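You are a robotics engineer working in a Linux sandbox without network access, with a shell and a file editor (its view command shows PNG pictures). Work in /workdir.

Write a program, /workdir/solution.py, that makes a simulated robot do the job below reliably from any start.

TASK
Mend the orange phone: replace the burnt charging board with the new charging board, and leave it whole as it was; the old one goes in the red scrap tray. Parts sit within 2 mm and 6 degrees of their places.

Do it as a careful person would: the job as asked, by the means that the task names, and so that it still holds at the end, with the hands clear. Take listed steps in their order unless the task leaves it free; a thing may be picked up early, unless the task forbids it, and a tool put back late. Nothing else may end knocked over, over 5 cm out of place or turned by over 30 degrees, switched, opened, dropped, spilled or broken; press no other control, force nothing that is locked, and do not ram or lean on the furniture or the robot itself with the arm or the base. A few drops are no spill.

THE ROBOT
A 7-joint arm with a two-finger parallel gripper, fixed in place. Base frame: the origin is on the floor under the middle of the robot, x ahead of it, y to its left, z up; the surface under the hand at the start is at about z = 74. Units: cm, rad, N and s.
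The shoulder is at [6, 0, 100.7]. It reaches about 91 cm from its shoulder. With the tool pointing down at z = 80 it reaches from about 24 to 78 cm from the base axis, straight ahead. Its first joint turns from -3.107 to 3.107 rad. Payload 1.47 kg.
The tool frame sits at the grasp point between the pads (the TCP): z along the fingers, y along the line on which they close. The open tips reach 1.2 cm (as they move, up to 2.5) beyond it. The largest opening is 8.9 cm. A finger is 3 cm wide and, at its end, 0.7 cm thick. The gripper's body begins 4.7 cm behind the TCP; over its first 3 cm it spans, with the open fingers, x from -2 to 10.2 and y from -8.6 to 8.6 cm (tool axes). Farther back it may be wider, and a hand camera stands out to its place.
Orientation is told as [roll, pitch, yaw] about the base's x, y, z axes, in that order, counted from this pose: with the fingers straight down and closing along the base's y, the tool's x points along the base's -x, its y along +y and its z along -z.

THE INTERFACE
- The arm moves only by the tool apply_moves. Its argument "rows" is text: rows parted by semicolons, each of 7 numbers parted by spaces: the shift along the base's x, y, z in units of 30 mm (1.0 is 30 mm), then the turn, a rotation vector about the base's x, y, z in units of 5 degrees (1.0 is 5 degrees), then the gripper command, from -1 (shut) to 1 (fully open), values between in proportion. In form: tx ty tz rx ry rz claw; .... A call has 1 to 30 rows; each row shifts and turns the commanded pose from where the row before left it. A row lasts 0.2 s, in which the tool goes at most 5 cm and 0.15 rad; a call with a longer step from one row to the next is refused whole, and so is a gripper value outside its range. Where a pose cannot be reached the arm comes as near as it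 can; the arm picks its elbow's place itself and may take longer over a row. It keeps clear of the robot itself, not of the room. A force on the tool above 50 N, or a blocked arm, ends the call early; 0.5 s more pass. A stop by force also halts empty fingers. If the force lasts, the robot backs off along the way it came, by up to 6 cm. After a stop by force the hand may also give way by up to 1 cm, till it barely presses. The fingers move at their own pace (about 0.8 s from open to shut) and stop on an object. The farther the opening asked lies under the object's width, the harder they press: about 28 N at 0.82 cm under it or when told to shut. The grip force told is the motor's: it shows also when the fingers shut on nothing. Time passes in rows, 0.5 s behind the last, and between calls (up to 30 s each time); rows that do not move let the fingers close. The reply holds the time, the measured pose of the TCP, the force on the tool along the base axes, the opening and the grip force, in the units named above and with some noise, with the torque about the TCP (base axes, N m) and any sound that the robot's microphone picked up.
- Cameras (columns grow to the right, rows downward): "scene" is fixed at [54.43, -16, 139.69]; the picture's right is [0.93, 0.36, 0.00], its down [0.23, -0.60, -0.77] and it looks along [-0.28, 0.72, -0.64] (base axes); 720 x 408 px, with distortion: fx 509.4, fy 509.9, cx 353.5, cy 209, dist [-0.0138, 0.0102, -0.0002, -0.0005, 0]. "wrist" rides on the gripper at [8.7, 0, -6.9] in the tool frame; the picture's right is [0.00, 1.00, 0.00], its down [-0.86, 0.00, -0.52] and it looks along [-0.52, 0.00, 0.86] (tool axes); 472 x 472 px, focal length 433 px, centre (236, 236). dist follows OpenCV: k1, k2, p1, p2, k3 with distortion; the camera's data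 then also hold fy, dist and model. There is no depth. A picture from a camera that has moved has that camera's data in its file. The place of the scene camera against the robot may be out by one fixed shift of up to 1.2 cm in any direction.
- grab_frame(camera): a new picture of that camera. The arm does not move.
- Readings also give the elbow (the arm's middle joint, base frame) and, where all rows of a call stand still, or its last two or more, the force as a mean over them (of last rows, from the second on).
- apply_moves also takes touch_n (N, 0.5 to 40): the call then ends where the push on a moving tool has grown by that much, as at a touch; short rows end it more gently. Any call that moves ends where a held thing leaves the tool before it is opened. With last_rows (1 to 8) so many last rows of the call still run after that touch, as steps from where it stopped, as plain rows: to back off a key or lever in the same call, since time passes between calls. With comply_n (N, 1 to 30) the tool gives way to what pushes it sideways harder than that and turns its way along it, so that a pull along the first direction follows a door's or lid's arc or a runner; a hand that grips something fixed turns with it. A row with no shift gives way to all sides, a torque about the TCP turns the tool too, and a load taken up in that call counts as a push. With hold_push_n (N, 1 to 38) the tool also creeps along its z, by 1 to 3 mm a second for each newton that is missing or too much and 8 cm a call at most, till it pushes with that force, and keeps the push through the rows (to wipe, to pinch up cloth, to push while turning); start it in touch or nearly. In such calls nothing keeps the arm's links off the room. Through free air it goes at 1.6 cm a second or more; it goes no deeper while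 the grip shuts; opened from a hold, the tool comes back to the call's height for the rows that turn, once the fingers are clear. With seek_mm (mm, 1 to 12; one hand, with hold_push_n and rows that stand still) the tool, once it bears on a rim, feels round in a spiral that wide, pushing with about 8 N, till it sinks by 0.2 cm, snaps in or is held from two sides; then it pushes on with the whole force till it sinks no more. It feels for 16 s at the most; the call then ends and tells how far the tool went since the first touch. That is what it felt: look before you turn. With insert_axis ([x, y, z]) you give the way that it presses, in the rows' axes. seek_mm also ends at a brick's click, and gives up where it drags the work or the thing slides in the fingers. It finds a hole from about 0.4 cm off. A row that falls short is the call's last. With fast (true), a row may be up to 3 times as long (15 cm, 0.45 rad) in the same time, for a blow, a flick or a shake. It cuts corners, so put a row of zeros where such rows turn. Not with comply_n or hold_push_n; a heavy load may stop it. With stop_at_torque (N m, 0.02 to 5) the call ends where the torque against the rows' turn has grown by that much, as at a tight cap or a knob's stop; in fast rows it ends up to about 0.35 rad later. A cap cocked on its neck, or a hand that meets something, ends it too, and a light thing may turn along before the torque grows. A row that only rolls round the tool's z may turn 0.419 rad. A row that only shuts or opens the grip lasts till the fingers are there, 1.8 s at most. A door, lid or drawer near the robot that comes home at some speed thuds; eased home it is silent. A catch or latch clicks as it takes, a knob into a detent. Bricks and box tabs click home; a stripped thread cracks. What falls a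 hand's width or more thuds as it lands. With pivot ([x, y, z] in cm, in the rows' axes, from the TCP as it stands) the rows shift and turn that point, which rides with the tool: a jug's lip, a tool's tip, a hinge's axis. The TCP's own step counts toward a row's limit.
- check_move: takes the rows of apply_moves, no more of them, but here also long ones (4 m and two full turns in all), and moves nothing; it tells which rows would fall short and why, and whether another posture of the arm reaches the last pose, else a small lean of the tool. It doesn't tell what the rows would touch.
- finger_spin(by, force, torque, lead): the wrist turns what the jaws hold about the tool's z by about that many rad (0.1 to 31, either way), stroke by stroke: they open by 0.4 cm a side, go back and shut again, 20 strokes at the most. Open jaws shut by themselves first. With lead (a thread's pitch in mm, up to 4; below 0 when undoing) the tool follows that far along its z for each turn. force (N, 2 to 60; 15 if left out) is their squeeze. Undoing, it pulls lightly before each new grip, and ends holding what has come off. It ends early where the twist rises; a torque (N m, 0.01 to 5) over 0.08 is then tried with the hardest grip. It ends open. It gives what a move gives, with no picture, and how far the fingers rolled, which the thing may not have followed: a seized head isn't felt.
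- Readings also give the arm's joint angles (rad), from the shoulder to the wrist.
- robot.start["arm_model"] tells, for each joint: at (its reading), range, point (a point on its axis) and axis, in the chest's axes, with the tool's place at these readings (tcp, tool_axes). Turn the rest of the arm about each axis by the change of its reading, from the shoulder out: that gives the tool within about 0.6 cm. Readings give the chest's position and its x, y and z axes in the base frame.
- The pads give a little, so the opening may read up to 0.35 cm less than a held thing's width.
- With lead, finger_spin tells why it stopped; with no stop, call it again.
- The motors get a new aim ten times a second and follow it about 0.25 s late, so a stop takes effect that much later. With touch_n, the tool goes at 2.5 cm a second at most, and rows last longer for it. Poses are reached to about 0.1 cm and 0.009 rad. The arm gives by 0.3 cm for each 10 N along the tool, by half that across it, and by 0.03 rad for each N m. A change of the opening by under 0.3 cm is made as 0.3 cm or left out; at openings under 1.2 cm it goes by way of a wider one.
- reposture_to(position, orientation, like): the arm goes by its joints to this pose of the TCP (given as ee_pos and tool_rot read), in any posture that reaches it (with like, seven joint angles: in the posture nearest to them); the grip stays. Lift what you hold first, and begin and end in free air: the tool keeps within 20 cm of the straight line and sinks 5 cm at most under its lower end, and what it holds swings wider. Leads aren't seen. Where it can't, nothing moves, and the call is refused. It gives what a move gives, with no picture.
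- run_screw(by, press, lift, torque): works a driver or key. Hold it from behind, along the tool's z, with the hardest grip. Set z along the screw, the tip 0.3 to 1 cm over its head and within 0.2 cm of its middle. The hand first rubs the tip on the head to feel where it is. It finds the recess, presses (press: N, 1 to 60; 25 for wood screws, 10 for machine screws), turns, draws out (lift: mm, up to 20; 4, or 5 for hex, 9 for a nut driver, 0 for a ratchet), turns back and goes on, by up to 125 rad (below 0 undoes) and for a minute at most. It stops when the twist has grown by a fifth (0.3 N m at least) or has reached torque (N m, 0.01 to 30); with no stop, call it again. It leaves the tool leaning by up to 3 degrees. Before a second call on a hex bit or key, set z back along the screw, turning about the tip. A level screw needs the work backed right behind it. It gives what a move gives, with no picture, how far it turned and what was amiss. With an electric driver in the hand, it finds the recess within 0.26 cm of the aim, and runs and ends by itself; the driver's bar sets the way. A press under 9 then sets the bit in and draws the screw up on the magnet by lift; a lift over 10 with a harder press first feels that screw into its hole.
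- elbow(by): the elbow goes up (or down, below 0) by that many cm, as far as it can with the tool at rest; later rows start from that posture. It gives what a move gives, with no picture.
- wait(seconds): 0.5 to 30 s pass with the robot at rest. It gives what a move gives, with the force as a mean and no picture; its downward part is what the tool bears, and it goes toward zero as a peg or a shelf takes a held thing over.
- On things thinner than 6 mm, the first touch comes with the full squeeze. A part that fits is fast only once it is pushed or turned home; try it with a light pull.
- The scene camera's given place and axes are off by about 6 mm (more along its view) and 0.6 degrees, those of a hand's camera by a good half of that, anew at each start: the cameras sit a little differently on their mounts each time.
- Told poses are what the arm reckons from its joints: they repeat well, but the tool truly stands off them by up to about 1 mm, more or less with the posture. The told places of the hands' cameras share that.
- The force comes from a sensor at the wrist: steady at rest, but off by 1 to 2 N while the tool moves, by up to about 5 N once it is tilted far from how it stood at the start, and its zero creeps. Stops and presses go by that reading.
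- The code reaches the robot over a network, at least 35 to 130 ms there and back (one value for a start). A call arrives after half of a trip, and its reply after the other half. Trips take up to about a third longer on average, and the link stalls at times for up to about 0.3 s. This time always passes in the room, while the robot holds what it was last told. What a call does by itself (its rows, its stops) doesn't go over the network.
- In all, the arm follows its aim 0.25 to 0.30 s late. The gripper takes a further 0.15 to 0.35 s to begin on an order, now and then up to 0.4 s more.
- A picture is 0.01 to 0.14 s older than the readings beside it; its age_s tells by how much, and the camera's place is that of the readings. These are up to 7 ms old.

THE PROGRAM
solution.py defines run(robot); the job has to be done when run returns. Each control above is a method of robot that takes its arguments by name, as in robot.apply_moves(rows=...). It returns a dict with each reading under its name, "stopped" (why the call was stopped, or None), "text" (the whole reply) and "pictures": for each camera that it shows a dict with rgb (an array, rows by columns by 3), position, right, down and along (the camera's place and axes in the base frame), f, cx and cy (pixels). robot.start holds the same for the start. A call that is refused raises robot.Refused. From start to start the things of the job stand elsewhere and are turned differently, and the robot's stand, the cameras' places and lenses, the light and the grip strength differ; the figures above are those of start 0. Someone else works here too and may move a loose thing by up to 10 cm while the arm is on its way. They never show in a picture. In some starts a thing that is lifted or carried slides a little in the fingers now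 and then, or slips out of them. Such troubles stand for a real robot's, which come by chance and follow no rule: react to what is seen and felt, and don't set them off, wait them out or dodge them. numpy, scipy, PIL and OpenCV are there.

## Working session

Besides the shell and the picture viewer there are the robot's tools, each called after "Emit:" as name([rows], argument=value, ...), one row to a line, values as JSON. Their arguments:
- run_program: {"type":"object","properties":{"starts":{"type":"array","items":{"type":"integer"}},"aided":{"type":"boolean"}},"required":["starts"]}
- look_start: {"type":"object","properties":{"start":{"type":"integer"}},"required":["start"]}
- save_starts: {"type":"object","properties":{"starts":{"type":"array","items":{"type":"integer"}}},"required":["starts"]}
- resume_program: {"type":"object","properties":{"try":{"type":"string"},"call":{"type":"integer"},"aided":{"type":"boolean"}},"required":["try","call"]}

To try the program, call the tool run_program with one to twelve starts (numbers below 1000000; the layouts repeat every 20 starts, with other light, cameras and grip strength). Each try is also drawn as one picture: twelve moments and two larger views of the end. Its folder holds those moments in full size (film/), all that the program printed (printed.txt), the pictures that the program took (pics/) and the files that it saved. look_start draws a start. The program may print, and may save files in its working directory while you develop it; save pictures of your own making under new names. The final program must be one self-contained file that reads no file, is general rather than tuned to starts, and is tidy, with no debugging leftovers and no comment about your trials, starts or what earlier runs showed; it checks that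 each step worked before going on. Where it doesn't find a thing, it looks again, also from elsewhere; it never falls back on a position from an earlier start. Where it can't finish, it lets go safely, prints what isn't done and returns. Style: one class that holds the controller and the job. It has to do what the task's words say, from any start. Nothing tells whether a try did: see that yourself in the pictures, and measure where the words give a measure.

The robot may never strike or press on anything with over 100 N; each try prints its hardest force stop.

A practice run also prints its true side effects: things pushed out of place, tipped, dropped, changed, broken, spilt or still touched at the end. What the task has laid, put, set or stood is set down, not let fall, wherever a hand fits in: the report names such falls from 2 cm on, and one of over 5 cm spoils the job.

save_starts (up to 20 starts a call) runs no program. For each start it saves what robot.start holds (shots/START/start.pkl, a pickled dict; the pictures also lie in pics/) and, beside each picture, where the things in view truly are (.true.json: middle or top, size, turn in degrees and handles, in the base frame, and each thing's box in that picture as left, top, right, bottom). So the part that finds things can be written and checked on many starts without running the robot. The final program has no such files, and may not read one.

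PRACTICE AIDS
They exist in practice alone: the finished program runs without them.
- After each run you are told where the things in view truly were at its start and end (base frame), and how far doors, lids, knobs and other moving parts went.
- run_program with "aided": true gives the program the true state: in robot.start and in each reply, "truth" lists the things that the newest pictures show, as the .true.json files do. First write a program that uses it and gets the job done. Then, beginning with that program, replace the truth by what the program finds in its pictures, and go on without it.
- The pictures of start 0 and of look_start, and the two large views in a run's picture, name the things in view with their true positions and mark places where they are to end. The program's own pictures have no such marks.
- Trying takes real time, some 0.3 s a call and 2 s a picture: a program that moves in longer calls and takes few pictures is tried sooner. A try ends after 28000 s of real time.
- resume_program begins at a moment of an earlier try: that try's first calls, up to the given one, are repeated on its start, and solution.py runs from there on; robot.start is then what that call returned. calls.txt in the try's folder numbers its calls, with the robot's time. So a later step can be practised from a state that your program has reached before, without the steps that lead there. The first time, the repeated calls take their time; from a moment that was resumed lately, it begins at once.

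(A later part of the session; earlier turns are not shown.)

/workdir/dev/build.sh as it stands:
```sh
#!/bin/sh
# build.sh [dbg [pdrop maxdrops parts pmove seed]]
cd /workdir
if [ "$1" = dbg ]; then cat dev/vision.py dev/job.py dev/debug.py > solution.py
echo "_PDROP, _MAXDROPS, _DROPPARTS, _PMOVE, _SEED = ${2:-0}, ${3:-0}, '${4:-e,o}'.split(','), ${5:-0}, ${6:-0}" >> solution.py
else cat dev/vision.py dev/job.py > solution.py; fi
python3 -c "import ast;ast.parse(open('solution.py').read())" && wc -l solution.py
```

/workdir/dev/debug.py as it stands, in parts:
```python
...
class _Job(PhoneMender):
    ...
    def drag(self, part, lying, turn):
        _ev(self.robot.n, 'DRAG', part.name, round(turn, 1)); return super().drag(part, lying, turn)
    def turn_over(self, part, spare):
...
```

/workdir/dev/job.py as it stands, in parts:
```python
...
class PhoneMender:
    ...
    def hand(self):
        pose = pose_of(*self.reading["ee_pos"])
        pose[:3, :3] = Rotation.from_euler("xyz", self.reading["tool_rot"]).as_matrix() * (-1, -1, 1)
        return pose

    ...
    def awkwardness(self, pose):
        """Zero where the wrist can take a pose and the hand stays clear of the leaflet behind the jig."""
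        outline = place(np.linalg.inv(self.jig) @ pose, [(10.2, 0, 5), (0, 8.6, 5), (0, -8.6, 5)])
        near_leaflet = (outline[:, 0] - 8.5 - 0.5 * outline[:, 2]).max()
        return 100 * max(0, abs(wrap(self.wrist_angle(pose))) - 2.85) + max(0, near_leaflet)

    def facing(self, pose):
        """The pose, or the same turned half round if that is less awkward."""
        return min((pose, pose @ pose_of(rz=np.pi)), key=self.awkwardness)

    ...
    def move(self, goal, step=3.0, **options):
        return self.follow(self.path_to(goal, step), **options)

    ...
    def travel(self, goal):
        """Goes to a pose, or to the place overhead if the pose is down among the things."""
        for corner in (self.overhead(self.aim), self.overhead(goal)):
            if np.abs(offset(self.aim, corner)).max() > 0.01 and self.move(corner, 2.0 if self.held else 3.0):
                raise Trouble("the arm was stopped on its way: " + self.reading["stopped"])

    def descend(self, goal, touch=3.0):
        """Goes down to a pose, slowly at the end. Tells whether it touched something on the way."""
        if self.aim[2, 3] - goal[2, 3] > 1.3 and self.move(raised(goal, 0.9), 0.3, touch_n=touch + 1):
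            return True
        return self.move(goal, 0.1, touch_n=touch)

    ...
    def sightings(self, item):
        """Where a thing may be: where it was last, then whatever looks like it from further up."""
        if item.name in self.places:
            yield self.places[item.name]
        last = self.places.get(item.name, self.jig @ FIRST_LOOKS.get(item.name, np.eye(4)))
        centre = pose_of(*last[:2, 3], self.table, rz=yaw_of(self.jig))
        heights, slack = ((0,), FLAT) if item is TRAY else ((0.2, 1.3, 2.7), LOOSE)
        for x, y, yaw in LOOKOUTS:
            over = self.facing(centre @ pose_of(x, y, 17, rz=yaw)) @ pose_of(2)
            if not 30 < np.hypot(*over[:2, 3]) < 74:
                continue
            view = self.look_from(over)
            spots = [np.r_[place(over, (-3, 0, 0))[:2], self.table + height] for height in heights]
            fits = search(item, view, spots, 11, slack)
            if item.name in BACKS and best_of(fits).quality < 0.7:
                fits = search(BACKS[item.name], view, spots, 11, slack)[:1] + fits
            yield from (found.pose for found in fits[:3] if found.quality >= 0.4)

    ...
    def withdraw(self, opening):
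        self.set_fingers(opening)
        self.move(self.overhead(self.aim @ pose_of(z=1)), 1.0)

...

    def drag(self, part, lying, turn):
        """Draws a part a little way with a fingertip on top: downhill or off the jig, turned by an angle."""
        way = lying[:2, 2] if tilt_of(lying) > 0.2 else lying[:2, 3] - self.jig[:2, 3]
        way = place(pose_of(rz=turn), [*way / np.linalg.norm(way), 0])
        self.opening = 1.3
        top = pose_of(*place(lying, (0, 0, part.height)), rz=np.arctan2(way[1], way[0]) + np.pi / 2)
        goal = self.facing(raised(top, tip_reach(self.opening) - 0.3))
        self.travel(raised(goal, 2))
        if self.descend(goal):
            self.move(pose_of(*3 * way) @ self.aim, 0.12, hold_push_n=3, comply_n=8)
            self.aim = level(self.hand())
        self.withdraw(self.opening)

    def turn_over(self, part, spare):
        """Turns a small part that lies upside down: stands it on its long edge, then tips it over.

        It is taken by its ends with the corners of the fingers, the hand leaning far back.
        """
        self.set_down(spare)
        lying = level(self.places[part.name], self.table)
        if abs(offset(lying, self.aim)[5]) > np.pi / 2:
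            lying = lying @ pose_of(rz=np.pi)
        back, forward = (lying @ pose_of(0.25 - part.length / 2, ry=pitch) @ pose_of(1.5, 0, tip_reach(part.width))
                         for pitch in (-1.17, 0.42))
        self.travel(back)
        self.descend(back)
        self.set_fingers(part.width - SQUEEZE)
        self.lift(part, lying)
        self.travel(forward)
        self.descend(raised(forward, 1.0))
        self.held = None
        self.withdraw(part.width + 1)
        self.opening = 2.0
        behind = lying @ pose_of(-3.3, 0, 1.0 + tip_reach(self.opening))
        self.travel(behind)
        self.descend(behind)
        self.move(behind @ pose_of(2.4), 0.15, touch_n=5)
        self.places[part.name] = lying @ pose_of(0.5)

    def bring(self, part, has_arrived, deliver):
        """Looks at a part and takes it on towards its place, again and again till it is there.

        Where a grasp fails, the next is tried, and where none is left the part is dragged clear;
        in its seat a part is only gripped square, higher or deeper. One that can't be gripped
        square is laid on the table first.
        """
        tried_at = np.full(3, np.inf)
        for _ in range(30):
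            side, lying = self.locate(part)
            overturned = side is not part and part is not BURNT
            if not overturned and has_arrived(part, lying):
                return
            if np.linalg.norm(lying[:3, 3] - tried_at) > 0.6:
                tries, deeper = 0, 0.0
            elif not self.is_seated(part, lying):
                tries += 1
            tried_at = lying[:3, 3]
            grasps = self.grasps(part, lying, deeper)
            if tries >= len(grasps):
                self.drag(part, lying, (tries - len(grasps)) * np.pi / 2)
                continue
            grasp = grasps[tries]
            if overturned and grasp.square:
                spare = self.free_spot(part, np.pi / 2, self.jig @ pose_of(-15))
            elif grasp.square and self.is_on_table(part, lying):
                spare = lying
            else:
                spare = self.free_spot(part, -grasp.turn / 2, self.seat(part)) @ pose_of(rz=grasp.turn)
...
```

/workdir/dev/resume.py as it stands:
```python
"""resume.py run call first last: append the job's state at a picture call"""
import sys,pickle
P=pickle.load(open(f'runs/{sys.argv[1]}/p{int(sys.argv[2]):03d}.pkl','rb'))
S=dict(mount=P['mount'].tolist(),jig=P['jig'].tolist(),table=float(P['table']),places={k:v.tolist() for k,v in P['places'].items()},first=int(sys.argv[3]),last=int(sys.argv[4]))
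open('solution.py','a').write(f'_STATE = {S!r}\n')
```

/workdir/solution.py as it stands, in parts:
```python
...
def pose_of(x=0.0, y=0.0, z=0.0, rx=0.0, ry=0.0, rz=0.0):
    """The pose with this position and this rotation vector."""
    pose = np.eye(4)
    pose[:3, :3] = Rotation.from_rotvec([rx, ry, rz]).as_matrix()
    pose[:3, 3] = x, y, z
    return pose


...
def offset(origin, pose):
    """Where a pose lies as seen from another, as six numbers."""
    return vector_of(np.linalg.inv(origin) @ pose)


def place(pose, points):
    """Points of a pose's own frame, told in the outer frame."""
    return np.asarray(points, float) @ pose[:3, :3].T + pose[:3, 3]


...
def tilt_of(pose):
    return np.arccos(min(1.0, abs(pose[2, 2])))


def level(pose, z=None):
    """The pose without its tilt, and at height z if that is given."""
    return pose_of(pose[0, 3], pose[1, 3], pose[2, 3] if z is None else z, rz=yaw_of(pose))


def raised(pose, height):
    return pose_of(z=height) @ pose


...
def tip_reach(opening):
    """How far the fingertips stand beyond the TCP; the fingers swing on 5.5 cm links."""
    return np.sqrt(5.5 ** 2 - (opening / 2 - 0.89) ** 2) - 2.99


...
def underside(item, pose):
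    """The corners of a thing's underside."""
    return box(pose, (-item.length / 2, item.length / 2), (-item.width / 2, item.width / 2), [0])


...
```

View /workdir/pics/a.png

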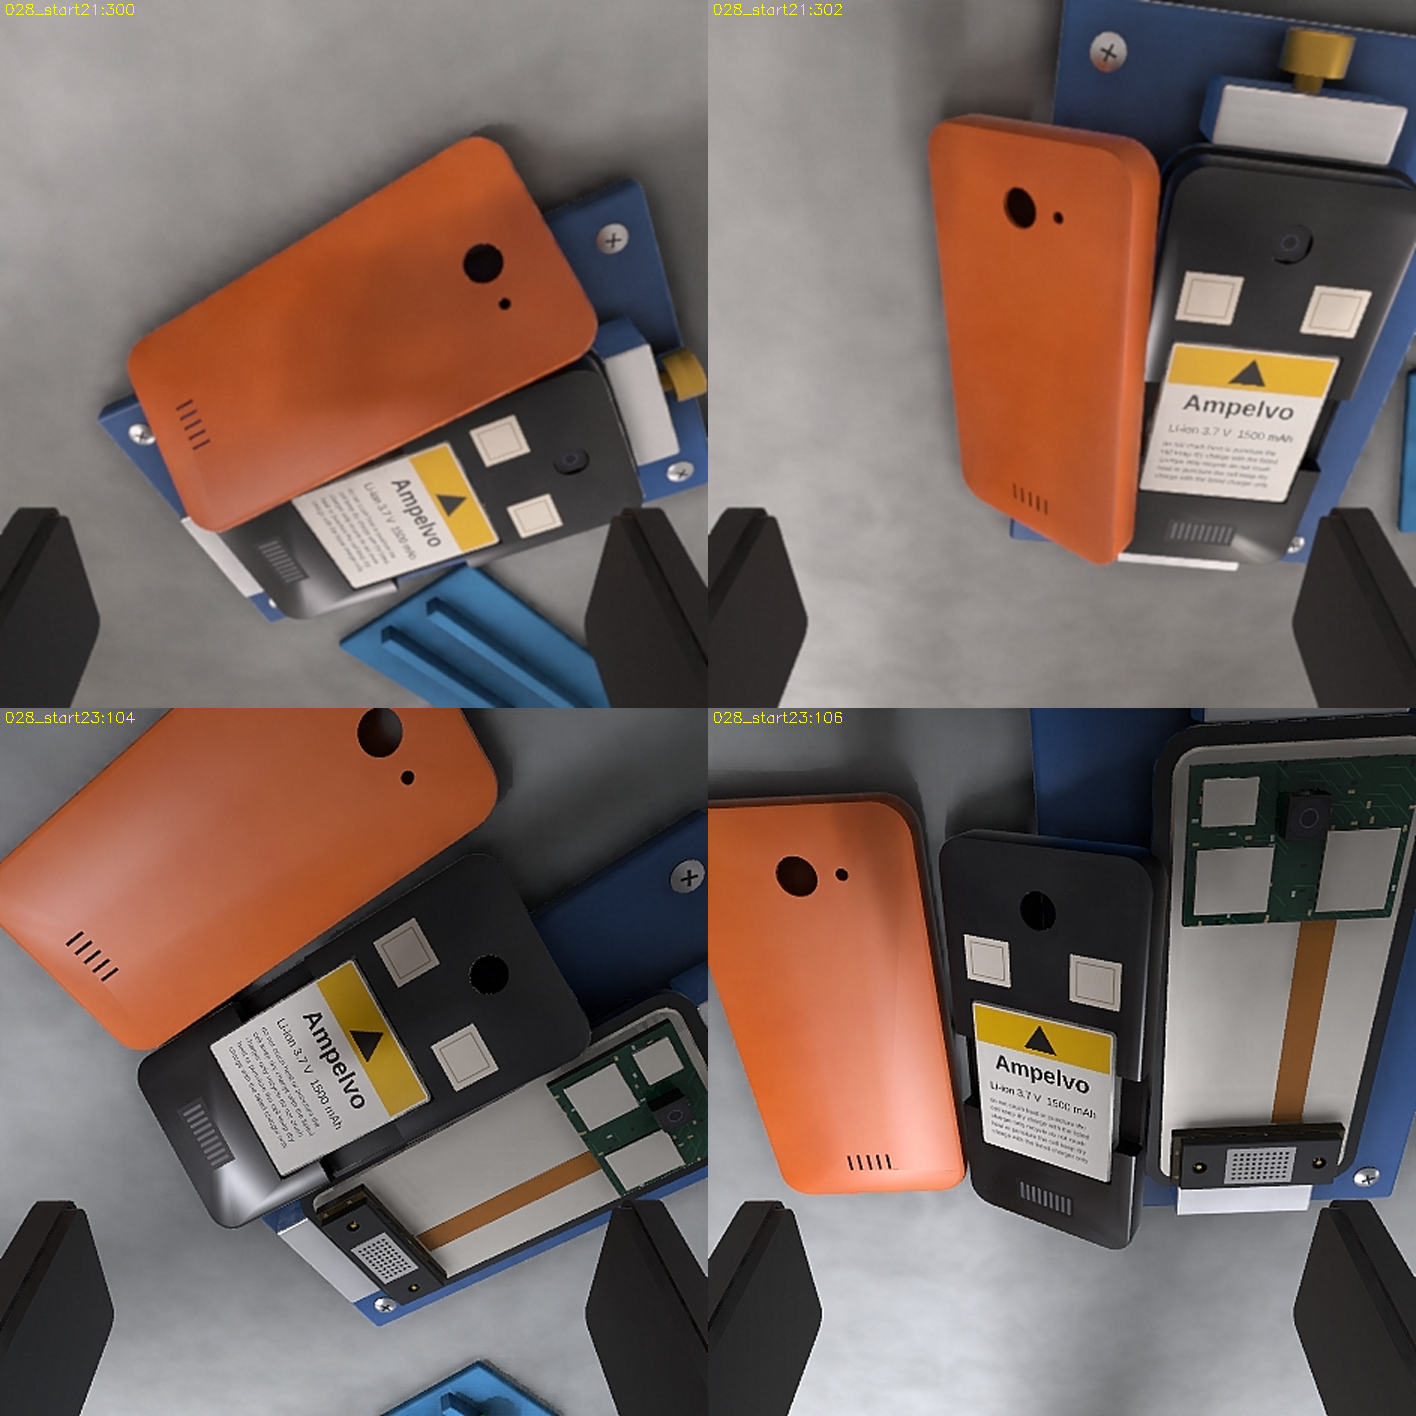

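```bash
cd /workdir && python3 - <<'EOF'
s=open('dev/job.py').read()
old=s[s.index("    def drag(self, part, lying, turn):"):s.index("    def turn_over(self, part, spare):")]
new='''    def drag(self, part, lying, turn):
        """Draws a part a little way with the fingertips on top: downhill or off the jig, turned by an angle.

        A part that stands steeply is touched on its highest edge.
        """
        way = lying[:2, 2] if tilt_of(lying) > 0.2 else lying[:2, 3] - self.jig[:2, 3]
        corners = underside(part, lying @ pose_of(z=part.height))
        if tilt_of(lying) > 0.35:
            corners = corners[np.argsort(corners[:, 2])[2:]]
        top = pose_of(*corners.mean(0), rz=np.arctan2(way[1], way[0]) + turn)
        self.opening = 1.3
        goal = self.facing(raised(top, tip_reach(self.opening) - 0.4))
        self.travel(raised(goal, 2))
        if self.descend(goal):
            self.move(pose_of(*4 * top[:3, 0]) @ self.aim, 0.1, hold_push_n=5, comply_n=10)
            self.aim = level(self.hand())
        self.withdraw(self.opening)

'''
s=s.replace(old,new); open('dev/job.py','w').write(s)
EOF
sed -i 's/for _ in range(30):/for _ in range(30):/' dev/job.py
dev/build.sh dbg; sed -i 's/for _ in range(30):/for _ in range(8):/' solution.py; python3 dev/resume.py 028_start21 302 7 7
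```

```text
1150 solution.py
```

Emit:
resume_program(try="028_start21", call=301, aided=true)

```text
start 21: the program ran to its end; ended at 617 s after 91 calls; force stops 0; side effects: none; picture: runs/029_start21/film.png
truly, at the start (base frame, cm): new charging board middle [44.1, -5.6, 75.3], turned 19.0 degrees; inner frame middle [47.0, 4.0, 77.0], turned -90.0 degrees; orange back cover middle [47.0, 4.0, 77.1], turned -90.0 degrees; mend scrap top [51.5, 31.0, 74.4], turned -87.0 degrees; ribbed parts rest middle [46.1, -11.3, 74.5], turned -71.0 degrees; phone leaflet middle [70.7, 2.0, 87.3], turned -93.0 degrees
truly, at the end (base frame, cm): white battery middle [46.2, 3.9, 77.2], turned -90.0 degrees; inner frame middle [47.0, 4.0, 77.0], turned -90.0 degrees; orange back cover middle [47.5, 8.7, 76.2], turned -89.0 degrees; burnt charging board middle [51.3, 31.1, 74.6], turned 93.0 degrees; mend scrap top [51.5, 31.0, 74.4], turned -87.0 degrees; phone leaflet middle [70.7, 2.0, 87.3], turned -93.0 degrees; ribbed parts rest middle [46.1, -11.3, 74.5], turned -71.0 degrees; red scrap tray middle [51.5, 31.0, 75.2], turned -87.0 degrees
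12 TILTED back cover 36 [-0.   4.9  1.8] | 12 DRAG back cover 0.0 | 23 TILTED back cover 36 [0.  4.9 1.8] | 23 DRAG back cover 1.6 | 32 TILTED back cover 36 [0.  5.  1.8] | 32 DRAG back cover 3.1 | 43 TILTED back cover 36 [0.2 4.6 1.8] | 43 DRAG back cover 4.7 | 52 TILTED back cover 36 [0.2 4.6 1.8] | 52 DRAG back cover 6.3 | 63 TILTED back cover 36 [0.2 4.7 1.8] | 63 DRAG back cover 7.9 | 72 TILTED back cover 36 [0.2 4.7 1.8] | 72 DRAG back cover 9.4 | 83 TILTED back cover 36 [0.2 4.5 1.8] | 83 DRAG back cover 11.0 | PRINT Stopped: the back cover doesn't get to its place. | PRINT Not done: refit the back cover.
END  tries 0 felt []
```

```bash
cd /workdir && grep -E "drag|TRUE orange|LOCATED" runs/029_start21/log.txt | cut -c1-170 | head -40; tail -n +302 runs/029_start21/calls.txt | head -3
```

```text
        TRUE orange back cover [46.9, 9.2, 76.2] -83.0 36 [74.0, 78.4]
   LOCATED back cover rel [-0.01  4.89  1.82] [46.95 8.88 75.82] yaw 7.0 tilt 36.3 err [ 0.01 -0.    0.05] dyaw 0.0 true tilt 36
13 t474 travel<drag<drag [47.14, 7.19, 82.45] tip 79.95 F [-0.1, 0.2, -0.1] w 1.3 ff 0.0 q7 -1.5  
14 t475 descend<drag<drag [47.12, 7.15, 81.28] tip 78.78 F [0.2, 0.3, -0.1] w 1.3 ff 0.2 q7 -1.5  
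15 t478 descend<drag<drag [47.13, 7.13, 80.81] tip 78.31 F [-0.3, -0.1, 0.8] w 1.3 ff 0.4 q7 -1.5  TOUCH
16 t484 drag<drag [46.83, 10.16, 79.8] tip 77.30 F [-0.3, 0.1, 2.0] w 1.3 ff 0.2 q7 -1.4  
17 t487 drag<drag [46.78, 11.19, 79.03] tip 76.53 F [0.3, 0.1, 2.3] w 1.3 ff 0.1 q7 -1.4  
18 t488 set_fingers<withdraw<drag<drag [46.78, 11.19, 79.02] tip 76.52 F [0.6, 0.2, 2.3] w 1.3 ff 0.1 q7 -1.4  
19 t489 withdraw<drag<drag [46.73, 11.18, 81.9] tip 79.40 F [-0.1, 0.2, -0.2] w 1.3 ff 0.1 q7 -1.4  
        TRUE orange back cover [46.9, 9.3, 76.2] -83.0 36 [74.0, 78.4]
   LOCATED back cover rel [0.01 4.94 1.83] [46.97 8.93 75.82] yaw 7.3 tilt 36.5 err [ 0.03 -0.05  0.06] dyaw 0.3 true tilt 36
24 t494 travel<drag<drag [47.07, 7.22, 82.44] tip 79.93 F [0.0, 0.1, 0.0] w 1.33 ff 0.1 q7 0.1  
25 t495 descend<drag<drag [47.09, 7.22, 81.3] tip 78.79 F [0.0, 0.1, 0.0] w 1.33 ff 0.1 q7 0.1  
26 t498 descend<drag<drag [47.14, 7.22, 80.48] tip 77.97 F [-0.1, -0.1, 0.0] w 1.33 ff 0.0 q7 0.1  
27 t499 set_fingers<withdraw<drag<drag [47.15, 7.23, 80.5] tip 77.99 F [-0.2, -0.2, 0.0] w 1.33 ff 0.0 q7 0.1  
28 t500 withdraw<drag<drag [47.08, 7.21, 81.87] tip 79.36 F [-0.3, 0.0, -0.3] w 1.33 ff 0.1 q7 0.1  
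   LOCATED back cover rel [0.04 4.96 1.81] [46.99 8.94 75.81] yaw 7.2 tilt 36.5 err [ 0.05 -0.04  0.04] dyaw 0.2 true tilt 36
33 t508 travel<drag<drag [47.19, 7.24, 82.46] tip 79.95 F [-0.2, 0.3, 0.1] w 1.33 ff 0.1 q7 1.6  
34 t509 descend<drag<drag [47.12, 7.19, 81.3] tip 78.79 F [-0.2, 0.1, 0.2] w 1.33 ff 0.0 q7 1.6  
35 t511 descend<drag<drag [47.18, 7.18, 80.8] tip 78.29 F [0.2, 0.2, 0.2] w 1.33 ff 0.0 q7 1.6  TOUCH
36 t518 drag<drag [47.53, 4.37, 79.94] tip 77.44 F [-1.2, 3.5, 6.2] w 1.3 ff 0.0 q7 1.6  
37 t520 drag<drag [47.65, 3.31, 79.97] tip 77.46 F [-0.2, 2.9, 4.4] w 1.33 ff 0.1 q7 1.5  
38 t521 set_fingers<withdraw<drag<drag [47.66, 3.3, 79.97] tip 77.46 F [-0.3, 3.0, 4.5] w 1.33 ff 0.1 q7 1.5  
39 t522 withdraw<drag<drag [47.56, 3.24, 81.8] tip 79.29 F [0.1, 0.2, -0.2] w 1.33 ff 0.0 q7 1.5  
        TRUE orange back cover [47.1, 8.9, 76.2] -86.0 36 [74.0, 78.4]
   LOCATED back cover rel [0.18 4.59 1.8 ] [47.14 8.58 75.79] yaw 4.2 tilt 36.4 err [ 0.02 -0.    0.02] dyaw 0.2 true tilt 36
44 t530 travel<drag<drag [47.2, 6.71, 82.32] tip 79.81 F [0.0, 0.0, 0.0] w 1.33 ff 0.1 q7 0.1  
45 t532 descend<drag<drag [47.21, 6.73, 81.22] tip 78.71 F [0.2, 0.0, 0.0] w 1.33 ff 0.1 q7 0.1  
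46 t534 descend<drag<drag [47.19, 6.71, 80.34] tip 77.83 F [-0.2, 0.0, -0.2] w 1.33 ff 0.1 q7 0.1  
47 t535 set_fingers<withdraw<drag<drag [47.19, 6.71, 80.34] tip 77.83 F [-0.2, 0.0, -0.2] w 1.33 ff 0.1 q7 0.1  
48 t536 withdraw<drag<drag [47.19, 6.71, 81.83] tip 79.32 F [0.0, -0.2, -0.3] w 1.33 ff 0.0 q7 0.1  
   LOCATED back cover rel [0.18 4.59 1.81] [47.14 8.58 75.80] yaw 4.1 tilt 36.6 err [ 0.02 -0.    0.04] dyaw 0.1 true tilt 36
53 t544 travel<drag<drag [47.23, 6.78, 82.34] tip 79.84 F [0.4, -0.4, -0.4] w 1.3 ff 0.1 q7 -1.5  
54 t545 descend<drag<drag [47.26, 6.75, 81.24] tip 78.74 F [0.1, -0.2, 0.0] w 1.3 ff 0.1 q7 -1.5  
55 t548 descend<drag<drag [47.28, 6.73, 80.79] tip 78.29 F [-0.3, -0.6, 0.3] w 1.3 ff 0.5 q7 -1.5  TOUCH
56 t554 drag<drag [47.0, 9.72, 79.9] tip 77.40 F [0.1, -0.3, 2.5] w 1.3 ff 0.1 q7 -1.4  
57 t557 drag<drag [46.87, 10.75, 79.15] tip 76.65 F [-0.2, -0.4, 2.0] w 1.3 ff 0.0 q7 -1.3  
58 t557 set_fingers<withdraw<drag<drag [46.87, 10.75, 79.15] tip 76.65 F [0.0, 0.1, 1.9] w 1.3 ff 0.3 q7 -1.3  
59 t559 withdraw<drag<drag [46.8, 10.75, 81.98] tip 79.48 F [-0.1, 0.4, 0.6] w 1.3 ff 0.0 q7 -1.4  
        TRUE orange back cover [47.1, 9.0, 76.2] -86.0 36 [74.0, 78.4]
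302 456.2 s apply_moves
303 456.3 s grab_frame
304 458.4 s apply_moves
```

```bash
cd /workdir && python3 - <<'EOF'
s=open('dev/job.py').read()
old=s[s.index("    def drag(self, part, lying, turn):"):s.index("    def turn_over(self, part, spare):")]
new='''    def push_clear(self, part, lying, attempt):
        """Pushes a part along one of its axes with the shut fingers, at first towards the table before the jig."""
        way = place(self.jig, (-12, 8 * np.sign(offset(self.jig, lying)[1]), 0)) - lying[:3, 3]
        sides = [(level(lying) @ pose_of(rz=quarter * np.pi / 2), size)
                 for quarter, size in enumerate(2 * (part.length, part.width))]
        ahead, size = sorted(sides, key=lambda side: -way @ side[0][:3, 0])[attempt % 4]
        self.opening = 1.3
        behind = ahead @ pose_of(-size / 2 - 2.4)
        behind[2, 3] = underside(part, lying)[:, 2].min() + 0.1 + tip_reach(self.opening)
        behind = min((behind @ pose_of(rz=yaw) for yaw in (0, 0.5, -0.5, np.pi)), key=self.awkwardness)
        self.travel(behind)
        if self.descend(behind):
            self.move(raised(self.hand(), 0.2))
        stroke = np.clip(way @ ahead[:3, 0], 3, part.length / 2 + 3)
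        self.move(pose_of(*stroke * ahead[:3, 0]) @ self.aim, 0.3, touch_n=6)
        self.places[part.name] = level(pose_of(*(stroke - 0.5) * ahead[:3, 0]) @ lying, self.table)
        self.withdraw(self.opening)

'''
s=s.replace(old,new)
s=s.replace("self.drag(part, lying, (tries - len(grasps)) * np.pi / 2)","self.push_clear(part, lying, tries - len(grasps))").replace("the part is dragged clear","the part is pushed clear")
open('dev/job.py','w').write(s)
s=open('dev/debug.py').read()
s=s.replace("def drag(self, part, lying, turn)","def push_clear(self, part, lying, turn)").replace("'DRAG'","'PUSH'").replace("super().drag(","super().push_clear(")
open('dev/debug.py','w').write(s)
EOF
dev/build.sh dbg; sed -i 's/for _ in range(30):/for _ in range(10):/' solution.py; python3 dev/resume.py 028_start21 302 7 7
```

```text
1150 solution.py
```

Emit:
resume_program(try="028_start21", call=301, aided=true)

```text
start 21: the program ran to its end; ended at 587 s after 83 calls; force stops 0; side effects: none; picture: runs/030_start21/film.png
truly, at the start (base frame, cm): new charging board middle [44.1, -5.6, 75.3], turned 19.0 degrees; inner frame middle [47.0, 4.0, 77.0], turned -90.0 degrees; orange back cover middle [47.0, 4.0, 77.1], turned -90.0 degrees; mend scrap top [51.5, 31.0, 74.4], turned -87.0 degrees; ribbed parts rest middle [46.1, -11.3, 74.5], turned -71.0 degrees; phone leaflet middle [70.7, 2.0, 87.3], turned -93.0 degrees
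truly, at the end (base frame, cm): inner frame middle [47.0, 4.0, 77.0], turned -90.0 degrees; orange back cover middle [47.0, 4.0, 77.1], turned -90.0 degrees; burnt charging board middle [51.3, 31.1, 74.6], turned 93.0 degrees; mend scrap top [51.5, 31.0, 74.4], turned -87.0 degrees; ribbed parts rest middle [46.1, -11.3, 74.5], turned -71.0 degrees; phone leaflet middle [70.7, 2.0, 87.3], turned -93.0 degrees; red scrap tray middle [51.5, 31.0, 75.2], turned -87.0 degrees
12 TILTED back cover 36 [-0.   4.9  1.8] | 12 PUSH back cover 0 | 21 MOVED orange back cover ([46.9, 9.2, 76.2], -83.0, 36) -> ([38.6, 6.2, 76.5], -68.0, 27) | 31 TILTED back cover 27 [-8.2  2.1  2. ] | 40 GRASP back cover turn -4 shift -0.0 lean 26 ok | OK
END baba tries 2 felt [0.02]
```

```bash
cd /workdir && grep -E "push_clear|TRUE orange|LOCATED" runs/030_start21/log.txt | cut -c1-170 | head -20; dev/build.sh dbg; sed -i 's/for _ in range(30):/for _ in range(14):/' solution.py; python3 dev/resume.py 028_start23 106 1 2
```

```text
        TRUE orange back cover [46.9, 9.2, 76.2] -83.0 36 [74.0, 78.4]
   LOCATED back cover rel [-0.01  4.9   1.83] [46.95 8.89 75.82] yaw 7.0 tilt 36.4 err [0.01 0.01 0.05] dyaw 0.0 true tilt 36
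13 t476 travel<push_clear<push_clear [55.34, 9.86, 81.89] tip 79.39 F [-0.3, -0.1, 0.0] w 1.3 ff 0.1 q7 -2.4  
14 t479 descend<push_clear<push_clear [55.27, 9.92, 77.45] tip 74.95 F [0.0, 0.1, -0.3] w 1.3 ff 0.1 q7 -2.3  
15 t480 descend<push_clear<push_clear [55.25, 9.91, 77.29] tip 74.79 F [-0.2, -0.1, 0.3] w 1.3 ff 0.0 q7 -2.3  TOUCH
16 t481 push_clear<push_clear [55.27, 9.92, 77.51] tip 75.01 F [0.0, 0.0, -0.2] w 1.3 ff 0.1 q7 -2.3  
17 t488 push_clear<push_clear [46.49, 8.79, 77.58] tip 75.08 F [4.5, 2.9, -0.6] w 1.22 ff 0.0 q7 -2.4  
18 t488 set_fingers<withdraw<push_clear<push_clear [46.49, 8.79, 77.58] tip 75.08 F [4.2, 3.1, -0.1] w 1.22 ff 0.0 q7 -2.4  
19 t490 withdraw<push_clear<push_clear [46.24, 8.73, 81.97] tip 79.47 F [0.0, 0.0, -0.1] w 1.3 ff 0.1 q7 -2.5  
        TRUE orange back cover [38.6, 6.2, 76.5] -68.0 27 [73.9, 79.0]
   LOCATED back cover rel [-8.16  2.06  2.01] [38.80 6.03 76.00] yaw 25.5 tilt 27.0 err [ 0.04  0.01 -0.02] dyaw 3.5 true tilt 27
        TRUE orange back cover [45.8, 16.7, 74.5] -91.0 0 [74.0, 75.1]
   LOCATED back cover rel [-1.17 12.75  0.  ] [45.76 16.74 73.99] yaw -1.2 tilt 0.0 err [-0.04  0.04  0.03] dyaw -0.2 true tilt 0
        TRUE orange back cover [47.0, 3.9, 79.0] -90.0 0 [78.5, 79.5]
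        TRUE orange back cover [47.0, 4.0, 77.1] -90.0 0 [76.6, 77.6]
   LOCATED back cover rel [0.03 0.04 2.55] [47.00 4.03 76.54] yaw 0.3 tilt 0.0 err [-0.    0.03 -0.02] dyaw 0.3 true tilt 0
1150 solution.py
```

Emit:
resume_program(try="028_start23", call=105, aided=true)

```text
start 23: the program ran to its end; ended at 366 s after 109 calls; force stops 0; side effects: none; picture: runs/031_start23/film.png
truly, at the start (base frame, cm): new charging board middle [33.0, 26.8, 75.3], turned 54.0 degrees; orange back cover middle [30.4, 43.1, 77.1], turned -45.0 degrees; mend scrap top [14.5, 65.4, 74.4], turned -42.0 degrees; ribbed parts rest middle [37.9, 23.3, 74.5], turned -36.0 degrees
truly, at the end (base frame, cm): new charging board middle [33.0, 26.8, 75.3], turned 54.0 degrees; loudspeaker middle [22.3, 35.1, 74.2], turned -45.0 degrees; white battery middle [9.6, 42.9, 74.6], turned -45.0 degrees; inner frame middle [10.2, 43.5, 74.5], turned -45.0 degrees; orange back cover middle [21.2, 50.6, 74.5], turned -50.0 degrees; burnt charging board middle [27.1, 39.8, 76.8], turned -45.0 degrees; mend scrap top [14.5, 65.4, 74.4], turned -42.0 degrees; ribbed parts rest middle [37.9, 23.3, 74.5], turned -36.0 degrees; phone leaflet middle [45.0, 59.1, 87.3], turned -47.0 degrees; red scrap tray middle [14.5, 65.4, 75.2], turned -42.0 degrees
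4 TILTED inner frame 28 [-2.1  5.4  1.3] | 10 GRASP inner frame turn -0 shift 0.0 lean 28 BLOCKED | 17 TILTED inner frame 28 [-2.1  5.3  1.3] | 23 GRASP inner frame turn -0 shift 3.5 lean 28 BLOCKED | 30 TILTED inner frame 28 [-2.1  5.3  1.3] | 36 GRASP inner frame turn -0 shift -3.5 lean 28 BLOCKED | 43 TILTED inner frame 28 [-2.1  5.3  1.3] | 43 PUSH inner frame 0 | 52 MOVED inner frame ([25.1, 45.6, 75.7], -47.0, 28) -> ([19.4, 40.2, 75.7], -47.0, 28) | 54 TILTED inner frame 28 [-9.9  5.6  1.3] | 60 GRASP inner frame turn -0 shift -0.0 lean 28 BLOCKED | 67 TILTED inner frame 28 [-9.9  5.6  1.3] | 73 GRASP inner frame turn -0 shift 3.5 lean 28 ok | 82 MOVED orange back cover ([21.5, 50.2, 74.5], -46.0, 0) -> ([21.2, 50.6, 74.5], -50.0, 0) | OK
END IL tries 6 felt []
```

```bash
cd /workdir && python3 - <<'EOF'
s=open('dev/job.py').read()
s=s.replace("""            if not 30 < np.hypot(*over[:2, 3]) < 74:
""","""            if not 30 < np.hypot(*over[:2, 3]) < 74 or self.awkwardness(over) > 1:
""")
open('dev/job.py','w').write(s)
EOF
grep -h "EVENT.*MOVED" runs/01[89]*/log.txt runs/02[0-7]*/log.txt | cut -c1-150 | head -30; dev/build.sh; awk 'length>120{print FILENAME": "FNR": "length}' solution.py; python3 -m pyflakes solution.py 2>&1 | head
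```

```text
EVENT 97 MOVED burnt charging board ([18.9, 60.9, 74.6], 123.0, 0) -> ([18.4, 62.2, 74.6], 123.0, 0)
EVENT 97 MOVED red scrap tray ([18.0, 61.9, 75.2], -42.0, 0) -> ([17.5, 63.3, 75.2], -43.0, 0)
EVENT 100 MOVED burnt charging board ([18.4, 62.2, 74.6], 123.0, 0) -> ([17.8, 62.5, 74.6], 122.0, 0)
EVENT 100 MOVED red scrap tray ([17.5, 63.3, 75.2], -43.0, 0) -> ([17.0, 63.5, 75.2], -43.0, 0)
EVENT 106 MOVED burnt charging board ([17.8, 62.5, 74.6], 122.0, 0) -> ([16.4, 64.9, 74.6], 122.0, 0)
EVENT 106 MOVED red scrap tray ([17.0, 63.5, 75.2], -43.0, 0) -> ([15.5, 66.0, 75.2], -43.0, 0)
EVENT 119 MOVED burnt charging board ([16.3, 64.9, 74.6], 122.0, 0) -> ([15.3, 66.8, 74.6], 122.0, 0)
EVENT 119 MOVED red scrap tray ([15.5, 65.9, 75.2], -43.0, 0) -> ([14.4, 68.0, 75.2], -43.0, 0)
EVENT 128 MOVED burnt charging board ([15.2, 66.7, 74.6], 122.0, 0) -> ([14.2, 68.6, 74.6], 121.0, 0)
EVENT 128 MOVED red scrap tray ([14.4, 67.8, 75.2], -44.0, 0) -> ([13.4, 69.9, 75.2], -45.0, 0)
EVENT 225 MOVED burnt charging board ([25.7, 46.5, 75.2], 44.0, 0) -> ([34.6, 39.3, 79.6], 44.0, 0)
EVENT 243 MOVED burnt charging board ([34.6, 39.3, 79.6], 44.0, 0) -> ([34.7, 39.3, 77.8], 44.0, 0)
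EVENT 249 MOVED burnt charging board ([28.9, 43.4, 75.2], 45.0, 0) -> ([38.3, 35.9, 79.6], 44.0, 0)
EVENT 269 MOVED burnt charging board ([38.3, 35.9, 79.6], 44.0, 0) -> ([38.2, 35.8, 77.8], 44.0, 0)
EVENT 109 MOVED orange back cover ([16.8, 38.7, 74.5], -45.0, 0) -> ([19.5, 44.7, 74.5], -44.0, 0)
EVENT 178 MOVED orange back cover ([25.2, 46.8, 74.5], -48.0, 0) -> ([24.9, 47.2, 74.5], -48.0, 0)
EVENT 266 MOVED loudspeaker ([30.0, 35.8, 74.2], -47.0, 0) -> ([24.1, 29.4, 74.2], -44.0, 0)
EVENT 29 MOVED loudspeaker ([16.1, 36.2, 75.1], 45.0, 88) -> ([16.5, 35.6, 74.2], 44.0, 180)
EVENT 82 MOVED loudspeaker ([19.9, 32.4, 74.8], 46.0, 90) -> ([19.2, 33.1, 74.2], 45.0, 0)
EVENT 213 MOVED new charging board ([31.7, 8.4, 74.8], 0.0, 90) -> ([31.7, 8.9, 74.2], 0.0, 180)
EVENT 249 MOVED new charging board ([32.1, 13.8, 74.8], 0.0, 90) -> ([32.1, 14.7, 74.2], 0.0, 0)
EVENT 209 MOVED new charging board ([34.2, 17.7, 74.8], 45.0, 90) -> ([33.7, 18.2, 74.2], 45.0, 180)
EVENT 245 MOVED new charging board ([30.4, 22.3, 74.8], 45.0, 90) -> ([29.9, 22.8, 74.2], 45.0, 0)
EVENT 164 MOVED new charging board ([31.6, -1.7, 74.8], 0.0, 90) -> ([31.6, -0.6, 74.2], 0.0, 180)
EVENT 204 MOVED new charging board ([32.1, 8.5, 74.8], -1.0, 90) -> ([32.0, 9.2, 74.2], 0.0, 0)
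EVENT 211 MOVED new charging board ([19.5, 31.9, 74.9], 46.0, 90) -> ([18.9, 32.4, 74.5], 43.0, 165)
EVENT 270 MOVED new charging board ([4.6, 47.7, 74.8], 44.0, 90) -> ([4.0, 48.3, 74.2], 45.0, 0)
1003 solution.py
solution.py: 327: 122
python3.13: No module named pyflakes
```

Emit:
run_program(starts=[130,100,101,102,103,104])

```text
start 130: the program ran to its end; ended at 406 s after 275 calls; force stops 0; side effects: none; picture: runs/032_start130/film.png
truly, at the start (base frame, cm): new charging board middle [35.4, 25.6, 75.3], turned 30.0 degrees; orange back cover middle [33.9, 39.6, 77.1], turned -45.0 degrees; mend scrap top [18.0, 61.9, 74.4], turned -42.0 degrees; ribbed parts rest middle [38.4, 20.4, 74.5], turned -60.0 degrees; red scrap tray middle [18.0, 61.9, 75.2], turned -42.0 degrees
truly, at the end (base frame, cm): inner frame middle [33.9, 39.6, 77.0], turned -45.0 degrees; orange back cover middle [33.9, 39.6, 77.1], turned -45.0 degrees; burnt charging board middle [17.9, 61.9, 74.6], turned 138.0 degrees; mend scrap top [18.0, 61.9, 74.4], turned -42.0 degrees; phone leaflet middle [49.8, 57.1, 87.3], turned -44.0 degrees; ribbed parts rest middle [38.4, 20.4, 74.5], turned -60.0 degrees; red scrap tray middle [18.0, 61.9, 75.2], turned -42.0 degrees
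The phone is mended; the burnt board is in the tray.

start 100: the program ran to its end; ended at 398 s after 260 calls; force stops 0; side effects: none; picture: runs/032_start100/film.png
truly, at the start (base frame, cm): new charging board middle [54.0, 29.5, 75.3], turned 39.0 degrees; orange back cover middle [41.0, 39.6, 77.1], turned -45.0 degrees; mend scrap top [25.1, 61.9, 74.4], turned -42.0 degrees; ribbed parts rest middle [57.8, 24.8, 74.5], turned -51.0 degrees
truly, at the end (base frame, cm): inner frame middle [41.0, 39.6, 77.0], turned -45.0 degrees; orange back cover middle [41.0, 39.6, 77.1], turned -45.0 degrees; burnt charging board middle [25.0, 61.9, 74.6], turned -42.0 degrees; mend scrap top [25.1, 61.9, 74.4], turned -42.0 degrees; phone leaflet middle [54.8, 56.6, 87.3], turned -48.0 degrees; ribbed parts rest middle [57.8, 24.8, 74.5], turned -51.0 degrees; red scrap tray middle [25.1, 61.9, 75.2], turned -42.0 degrees
The phone is mended; the burnt board is in the tray.

start 101: the program ran to its end; ended at 668 s after 429 calls; force stops 0; side effects: none; picture: runs/032_start101/film.png
truly, at the start (base frame, cm): new charging board middle [44.1, -5.6, 75.3], turned 19.0 degrees; orange back cover middle [47.0, 4.0, 77.1], turned -90.0 degrees; mend scrap top [51.5, 31.0, 74.4], turned -87.0 degrees; phone leaflet middle [70.7, 2.0, 87.3], turned -93.0 degrees; ribbed parts rest middle [46.1, -11.3, 74.5], turned -71.0 degrees; red scrap tray middle [51.5, 31.0, 75.2], turned -87.0 degrees
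truly, at the end (base frame, cm): inner frame middle [47.0, 4.0, 77.0], turned -90.0 degrees; orange back cover middle [47.0, 4.0, 77.1], turned -90.0 degrees; burnt charging board middle [51.4, 31.2, 74.6], turned 92.0 degrees; mend scrap top [51.5, 31.0, 74.4], turned -87.0 degrees; ribbed parts rest middle [46.1, -11.3, 74.5], turned -71.0 degrees; phone leaflet middle [70.7, 2.0, 87.3], turned -93.0 degrees; red scrap tray middle [51.5, 31.0, 75.2], turned -87.0 degrees
The phone is mended; the burnt board is in the tray.

start 102: the program ran to its end; ended at 583 s after 346 calls; force stops 0; side effects: none; picture: runs/032_start102/film.png
truly, at the start (base frame, cm): new charging board middle [38.3, 26.9, 75.3], turned 14.0 degrees; inner frame middle [37.5, 43.1, 77.0], turned -45.0 degrees; orange back cover middle [37.5, 43.1, 77.1], turned -45.0 degrees; mend scrap top [21.6, 65.4, 74.4], turned -42.0 degrees; phone leaflet middle [47.0, 64.7, 87.3], turned -42.0 degrees; red scrap tray middle [21.6, 65.4, 75.2], turned -42.0 degrees; ribbed parts rest middle [39.8, 21.0, 74.5], turned -76.0 degrees
truly, at the end (base frame, cm): inner frame middle [37.5, 43.1, 77.0], turned -45.0 degrees; orange back cover middle [37.5, 43.1, 77.1], turned -45.0 degrees; burnt charging board middle [21.7, 65.3, 74.6], turned 138.0 degrees; mend scrap top [21.5, 65.4, 74.4], turned -42.0 degrees; phone leaflet middle [47.0, 64.7, 87.3], turned -42.0 degrees; ribbed parts rest middle [39.8, 21.0, 74.5], turned -76.0 degrees; red scrap tray middle [21.5, 65.4, 75.2], turned -42.0 degrees
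The phone is mended; the burnt board is in the tray.

start 103: the program ran to its end; ended at 404 s after 270 calls; force stops 0; side effects: none; picture: runs/032_start103/film.png
truly, at the start (base frame, cm): new charging board middle [33.0, 26.8, 75.3], turned 54.0 degrees; orange back cover middle [30.4, 43.1, 77.1], turned -45.0 degrees; mend scrap top [14.5, 65.4, 74.4], turned -42.0 degrees; red scrap tray middle [14.5, 65.4, 75.2], turned -42.0 degrees; phone leaflet middle [45.0, 59.1, 87.3], turned -47.0 degrees; ribbed parts rest middle [37.9, 23.3, 74.5], turned -36.0 degrees
truly, at the end (base frame, cm): inner frame middle [30.4, 43.1, 77.0], turned -45.0 degrees; orange back cover middle [30.4, 43.1, 77.1], turned -45.0 degrees; phone leaflet middle [45.0, 59.1, 87.3], turned -47.0 degrees; ribbed parts rest middle [37.9, 23.3, 74.5], turned -36.0 degrees
The phone is mended; the burnt board is in the tray.

start 104: the program ran to its end; ended at 406 s after 260 calls; force stops 0; side effects: none; picture: runs/032_start104/film.png
truly, at the start (base frame, cm): new charging board middle [34.3, 23.6, 75.3], turned 28.0 degrees; orange back cover middle [33.9, 39.6, 77.1], turned -45.0 degrees; mend scrap top [18.0, 61.9, 74.4], turned -42.0 degrees; ribbed parts rest middle [37.1, 18.3, 74.5], turned -62.0 degrees
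truly, at the end (base frame, cm): inner frame middle [33.9, 39.6, 77.0], turned -45.0 degrees; orange back cover middle [33.9, 39.6, 77.1], turned -45.0 degrees; burnt charging board middle [17.9, 61.9, 74.6], turned 138.0 degrees; mend scrap top [18.0, 61.9, 74.4], turned -42.0 degrees; phone leaflet middle [49.8, 54.0, 87.3], turned -45.0 degrees; ribbed parts rest middle [37.1, 18.3, 74.5], turned -62.0 degrees; red scrap tray middle [18.0, 61.9, 75.2], turned -42.0 degrees
The phone is mended; the burnt board is in the tray.
```

View /workdir/runs/032_start101/film.png

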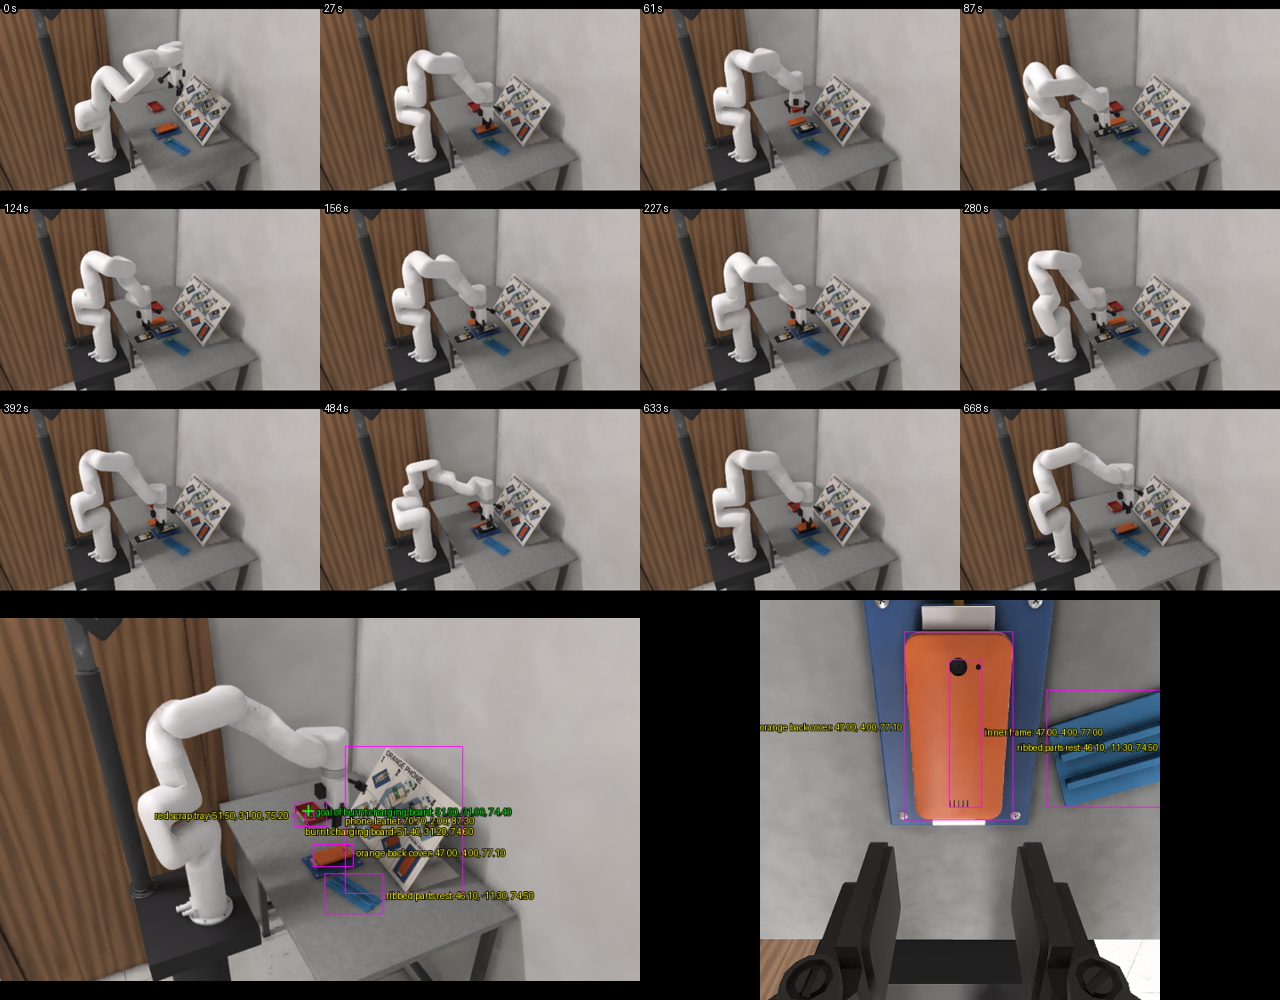

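```bash
cd /workdir && cat runs/032_start101/printed.txt; ls runs/032_start101/ runs/032_start101/pics | head -30; ls runs/032_start101/pics | wc -l; head -5 runs/032_start101/calls.txt
```

```text
The phone is mended; the burnt board is in the tray.
runs/032_start101/:
calls.txt
film
film.png
pics
printed.txt
solution.py

runs/032_start101/pics:
000_scene.json
000_scene.png
000_wrist.json
000_wrist.png
005_wrist.json
005_wrist.png
007_wrist.json
007_wrist.png
010_wrist.json
010_wrist.png
012_wrist.json
012_wrist.png
015_wrist.json
015_wrist.png
022_wrist.json
022_wrist.png
025_wrist.json
025_wrist.png
027_wrist.json
027_wrist.png
046_wrist.json
174
1 0.8 s apply_moves
2 7.2 s apply_moves
3 8.7 s apply_moves
4 8.8 s grab_frame
5 10.1 s apply_moves
```

```bash
cd /workdir && cat > dev/sheet.py <<'EOF'
"""sheet.py run first last [size cols]: contact sheet of a plain run's pictures"""
import sys,glob,cv2,numpy as np,os
r=sys.argv[1]; a,b=int(sys.argv[2]),int(sys.argv[3]); sz=int(sys.argv[4]) if len(sys.argv)>4 else 200; cols=int(sys.argv[5]) if len(sys.argv)>5 else 8
ims=[]
for f in sorted(glob.glob(f'runs/{r}/pics/*_wrist.png'),key=lambda f:int(os.path.basename(f).split('_')[0])):
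    n=int(os.path.basename(f).split('_')[0])
    if a<=n<=b:
        im=cv2.resize(cv2.imread(f),(sz,sz),interpolation=cv2.INTER_AREA); cv2.putText(im,str(n),(4,14),0,0.5,(0,255,255),1); ims.append(im)
while len(ims)%cols: ims.append(ims[0]*0)
cv2.imwrite('pics/a.png',np.vstack([np.hstack(ims[i:i+cols]) for i in range(0,len(ims),cols)]))
EOF
python3 dev/sheet.py 032_start101 150 500 200 8
```

```text
(no output)
```

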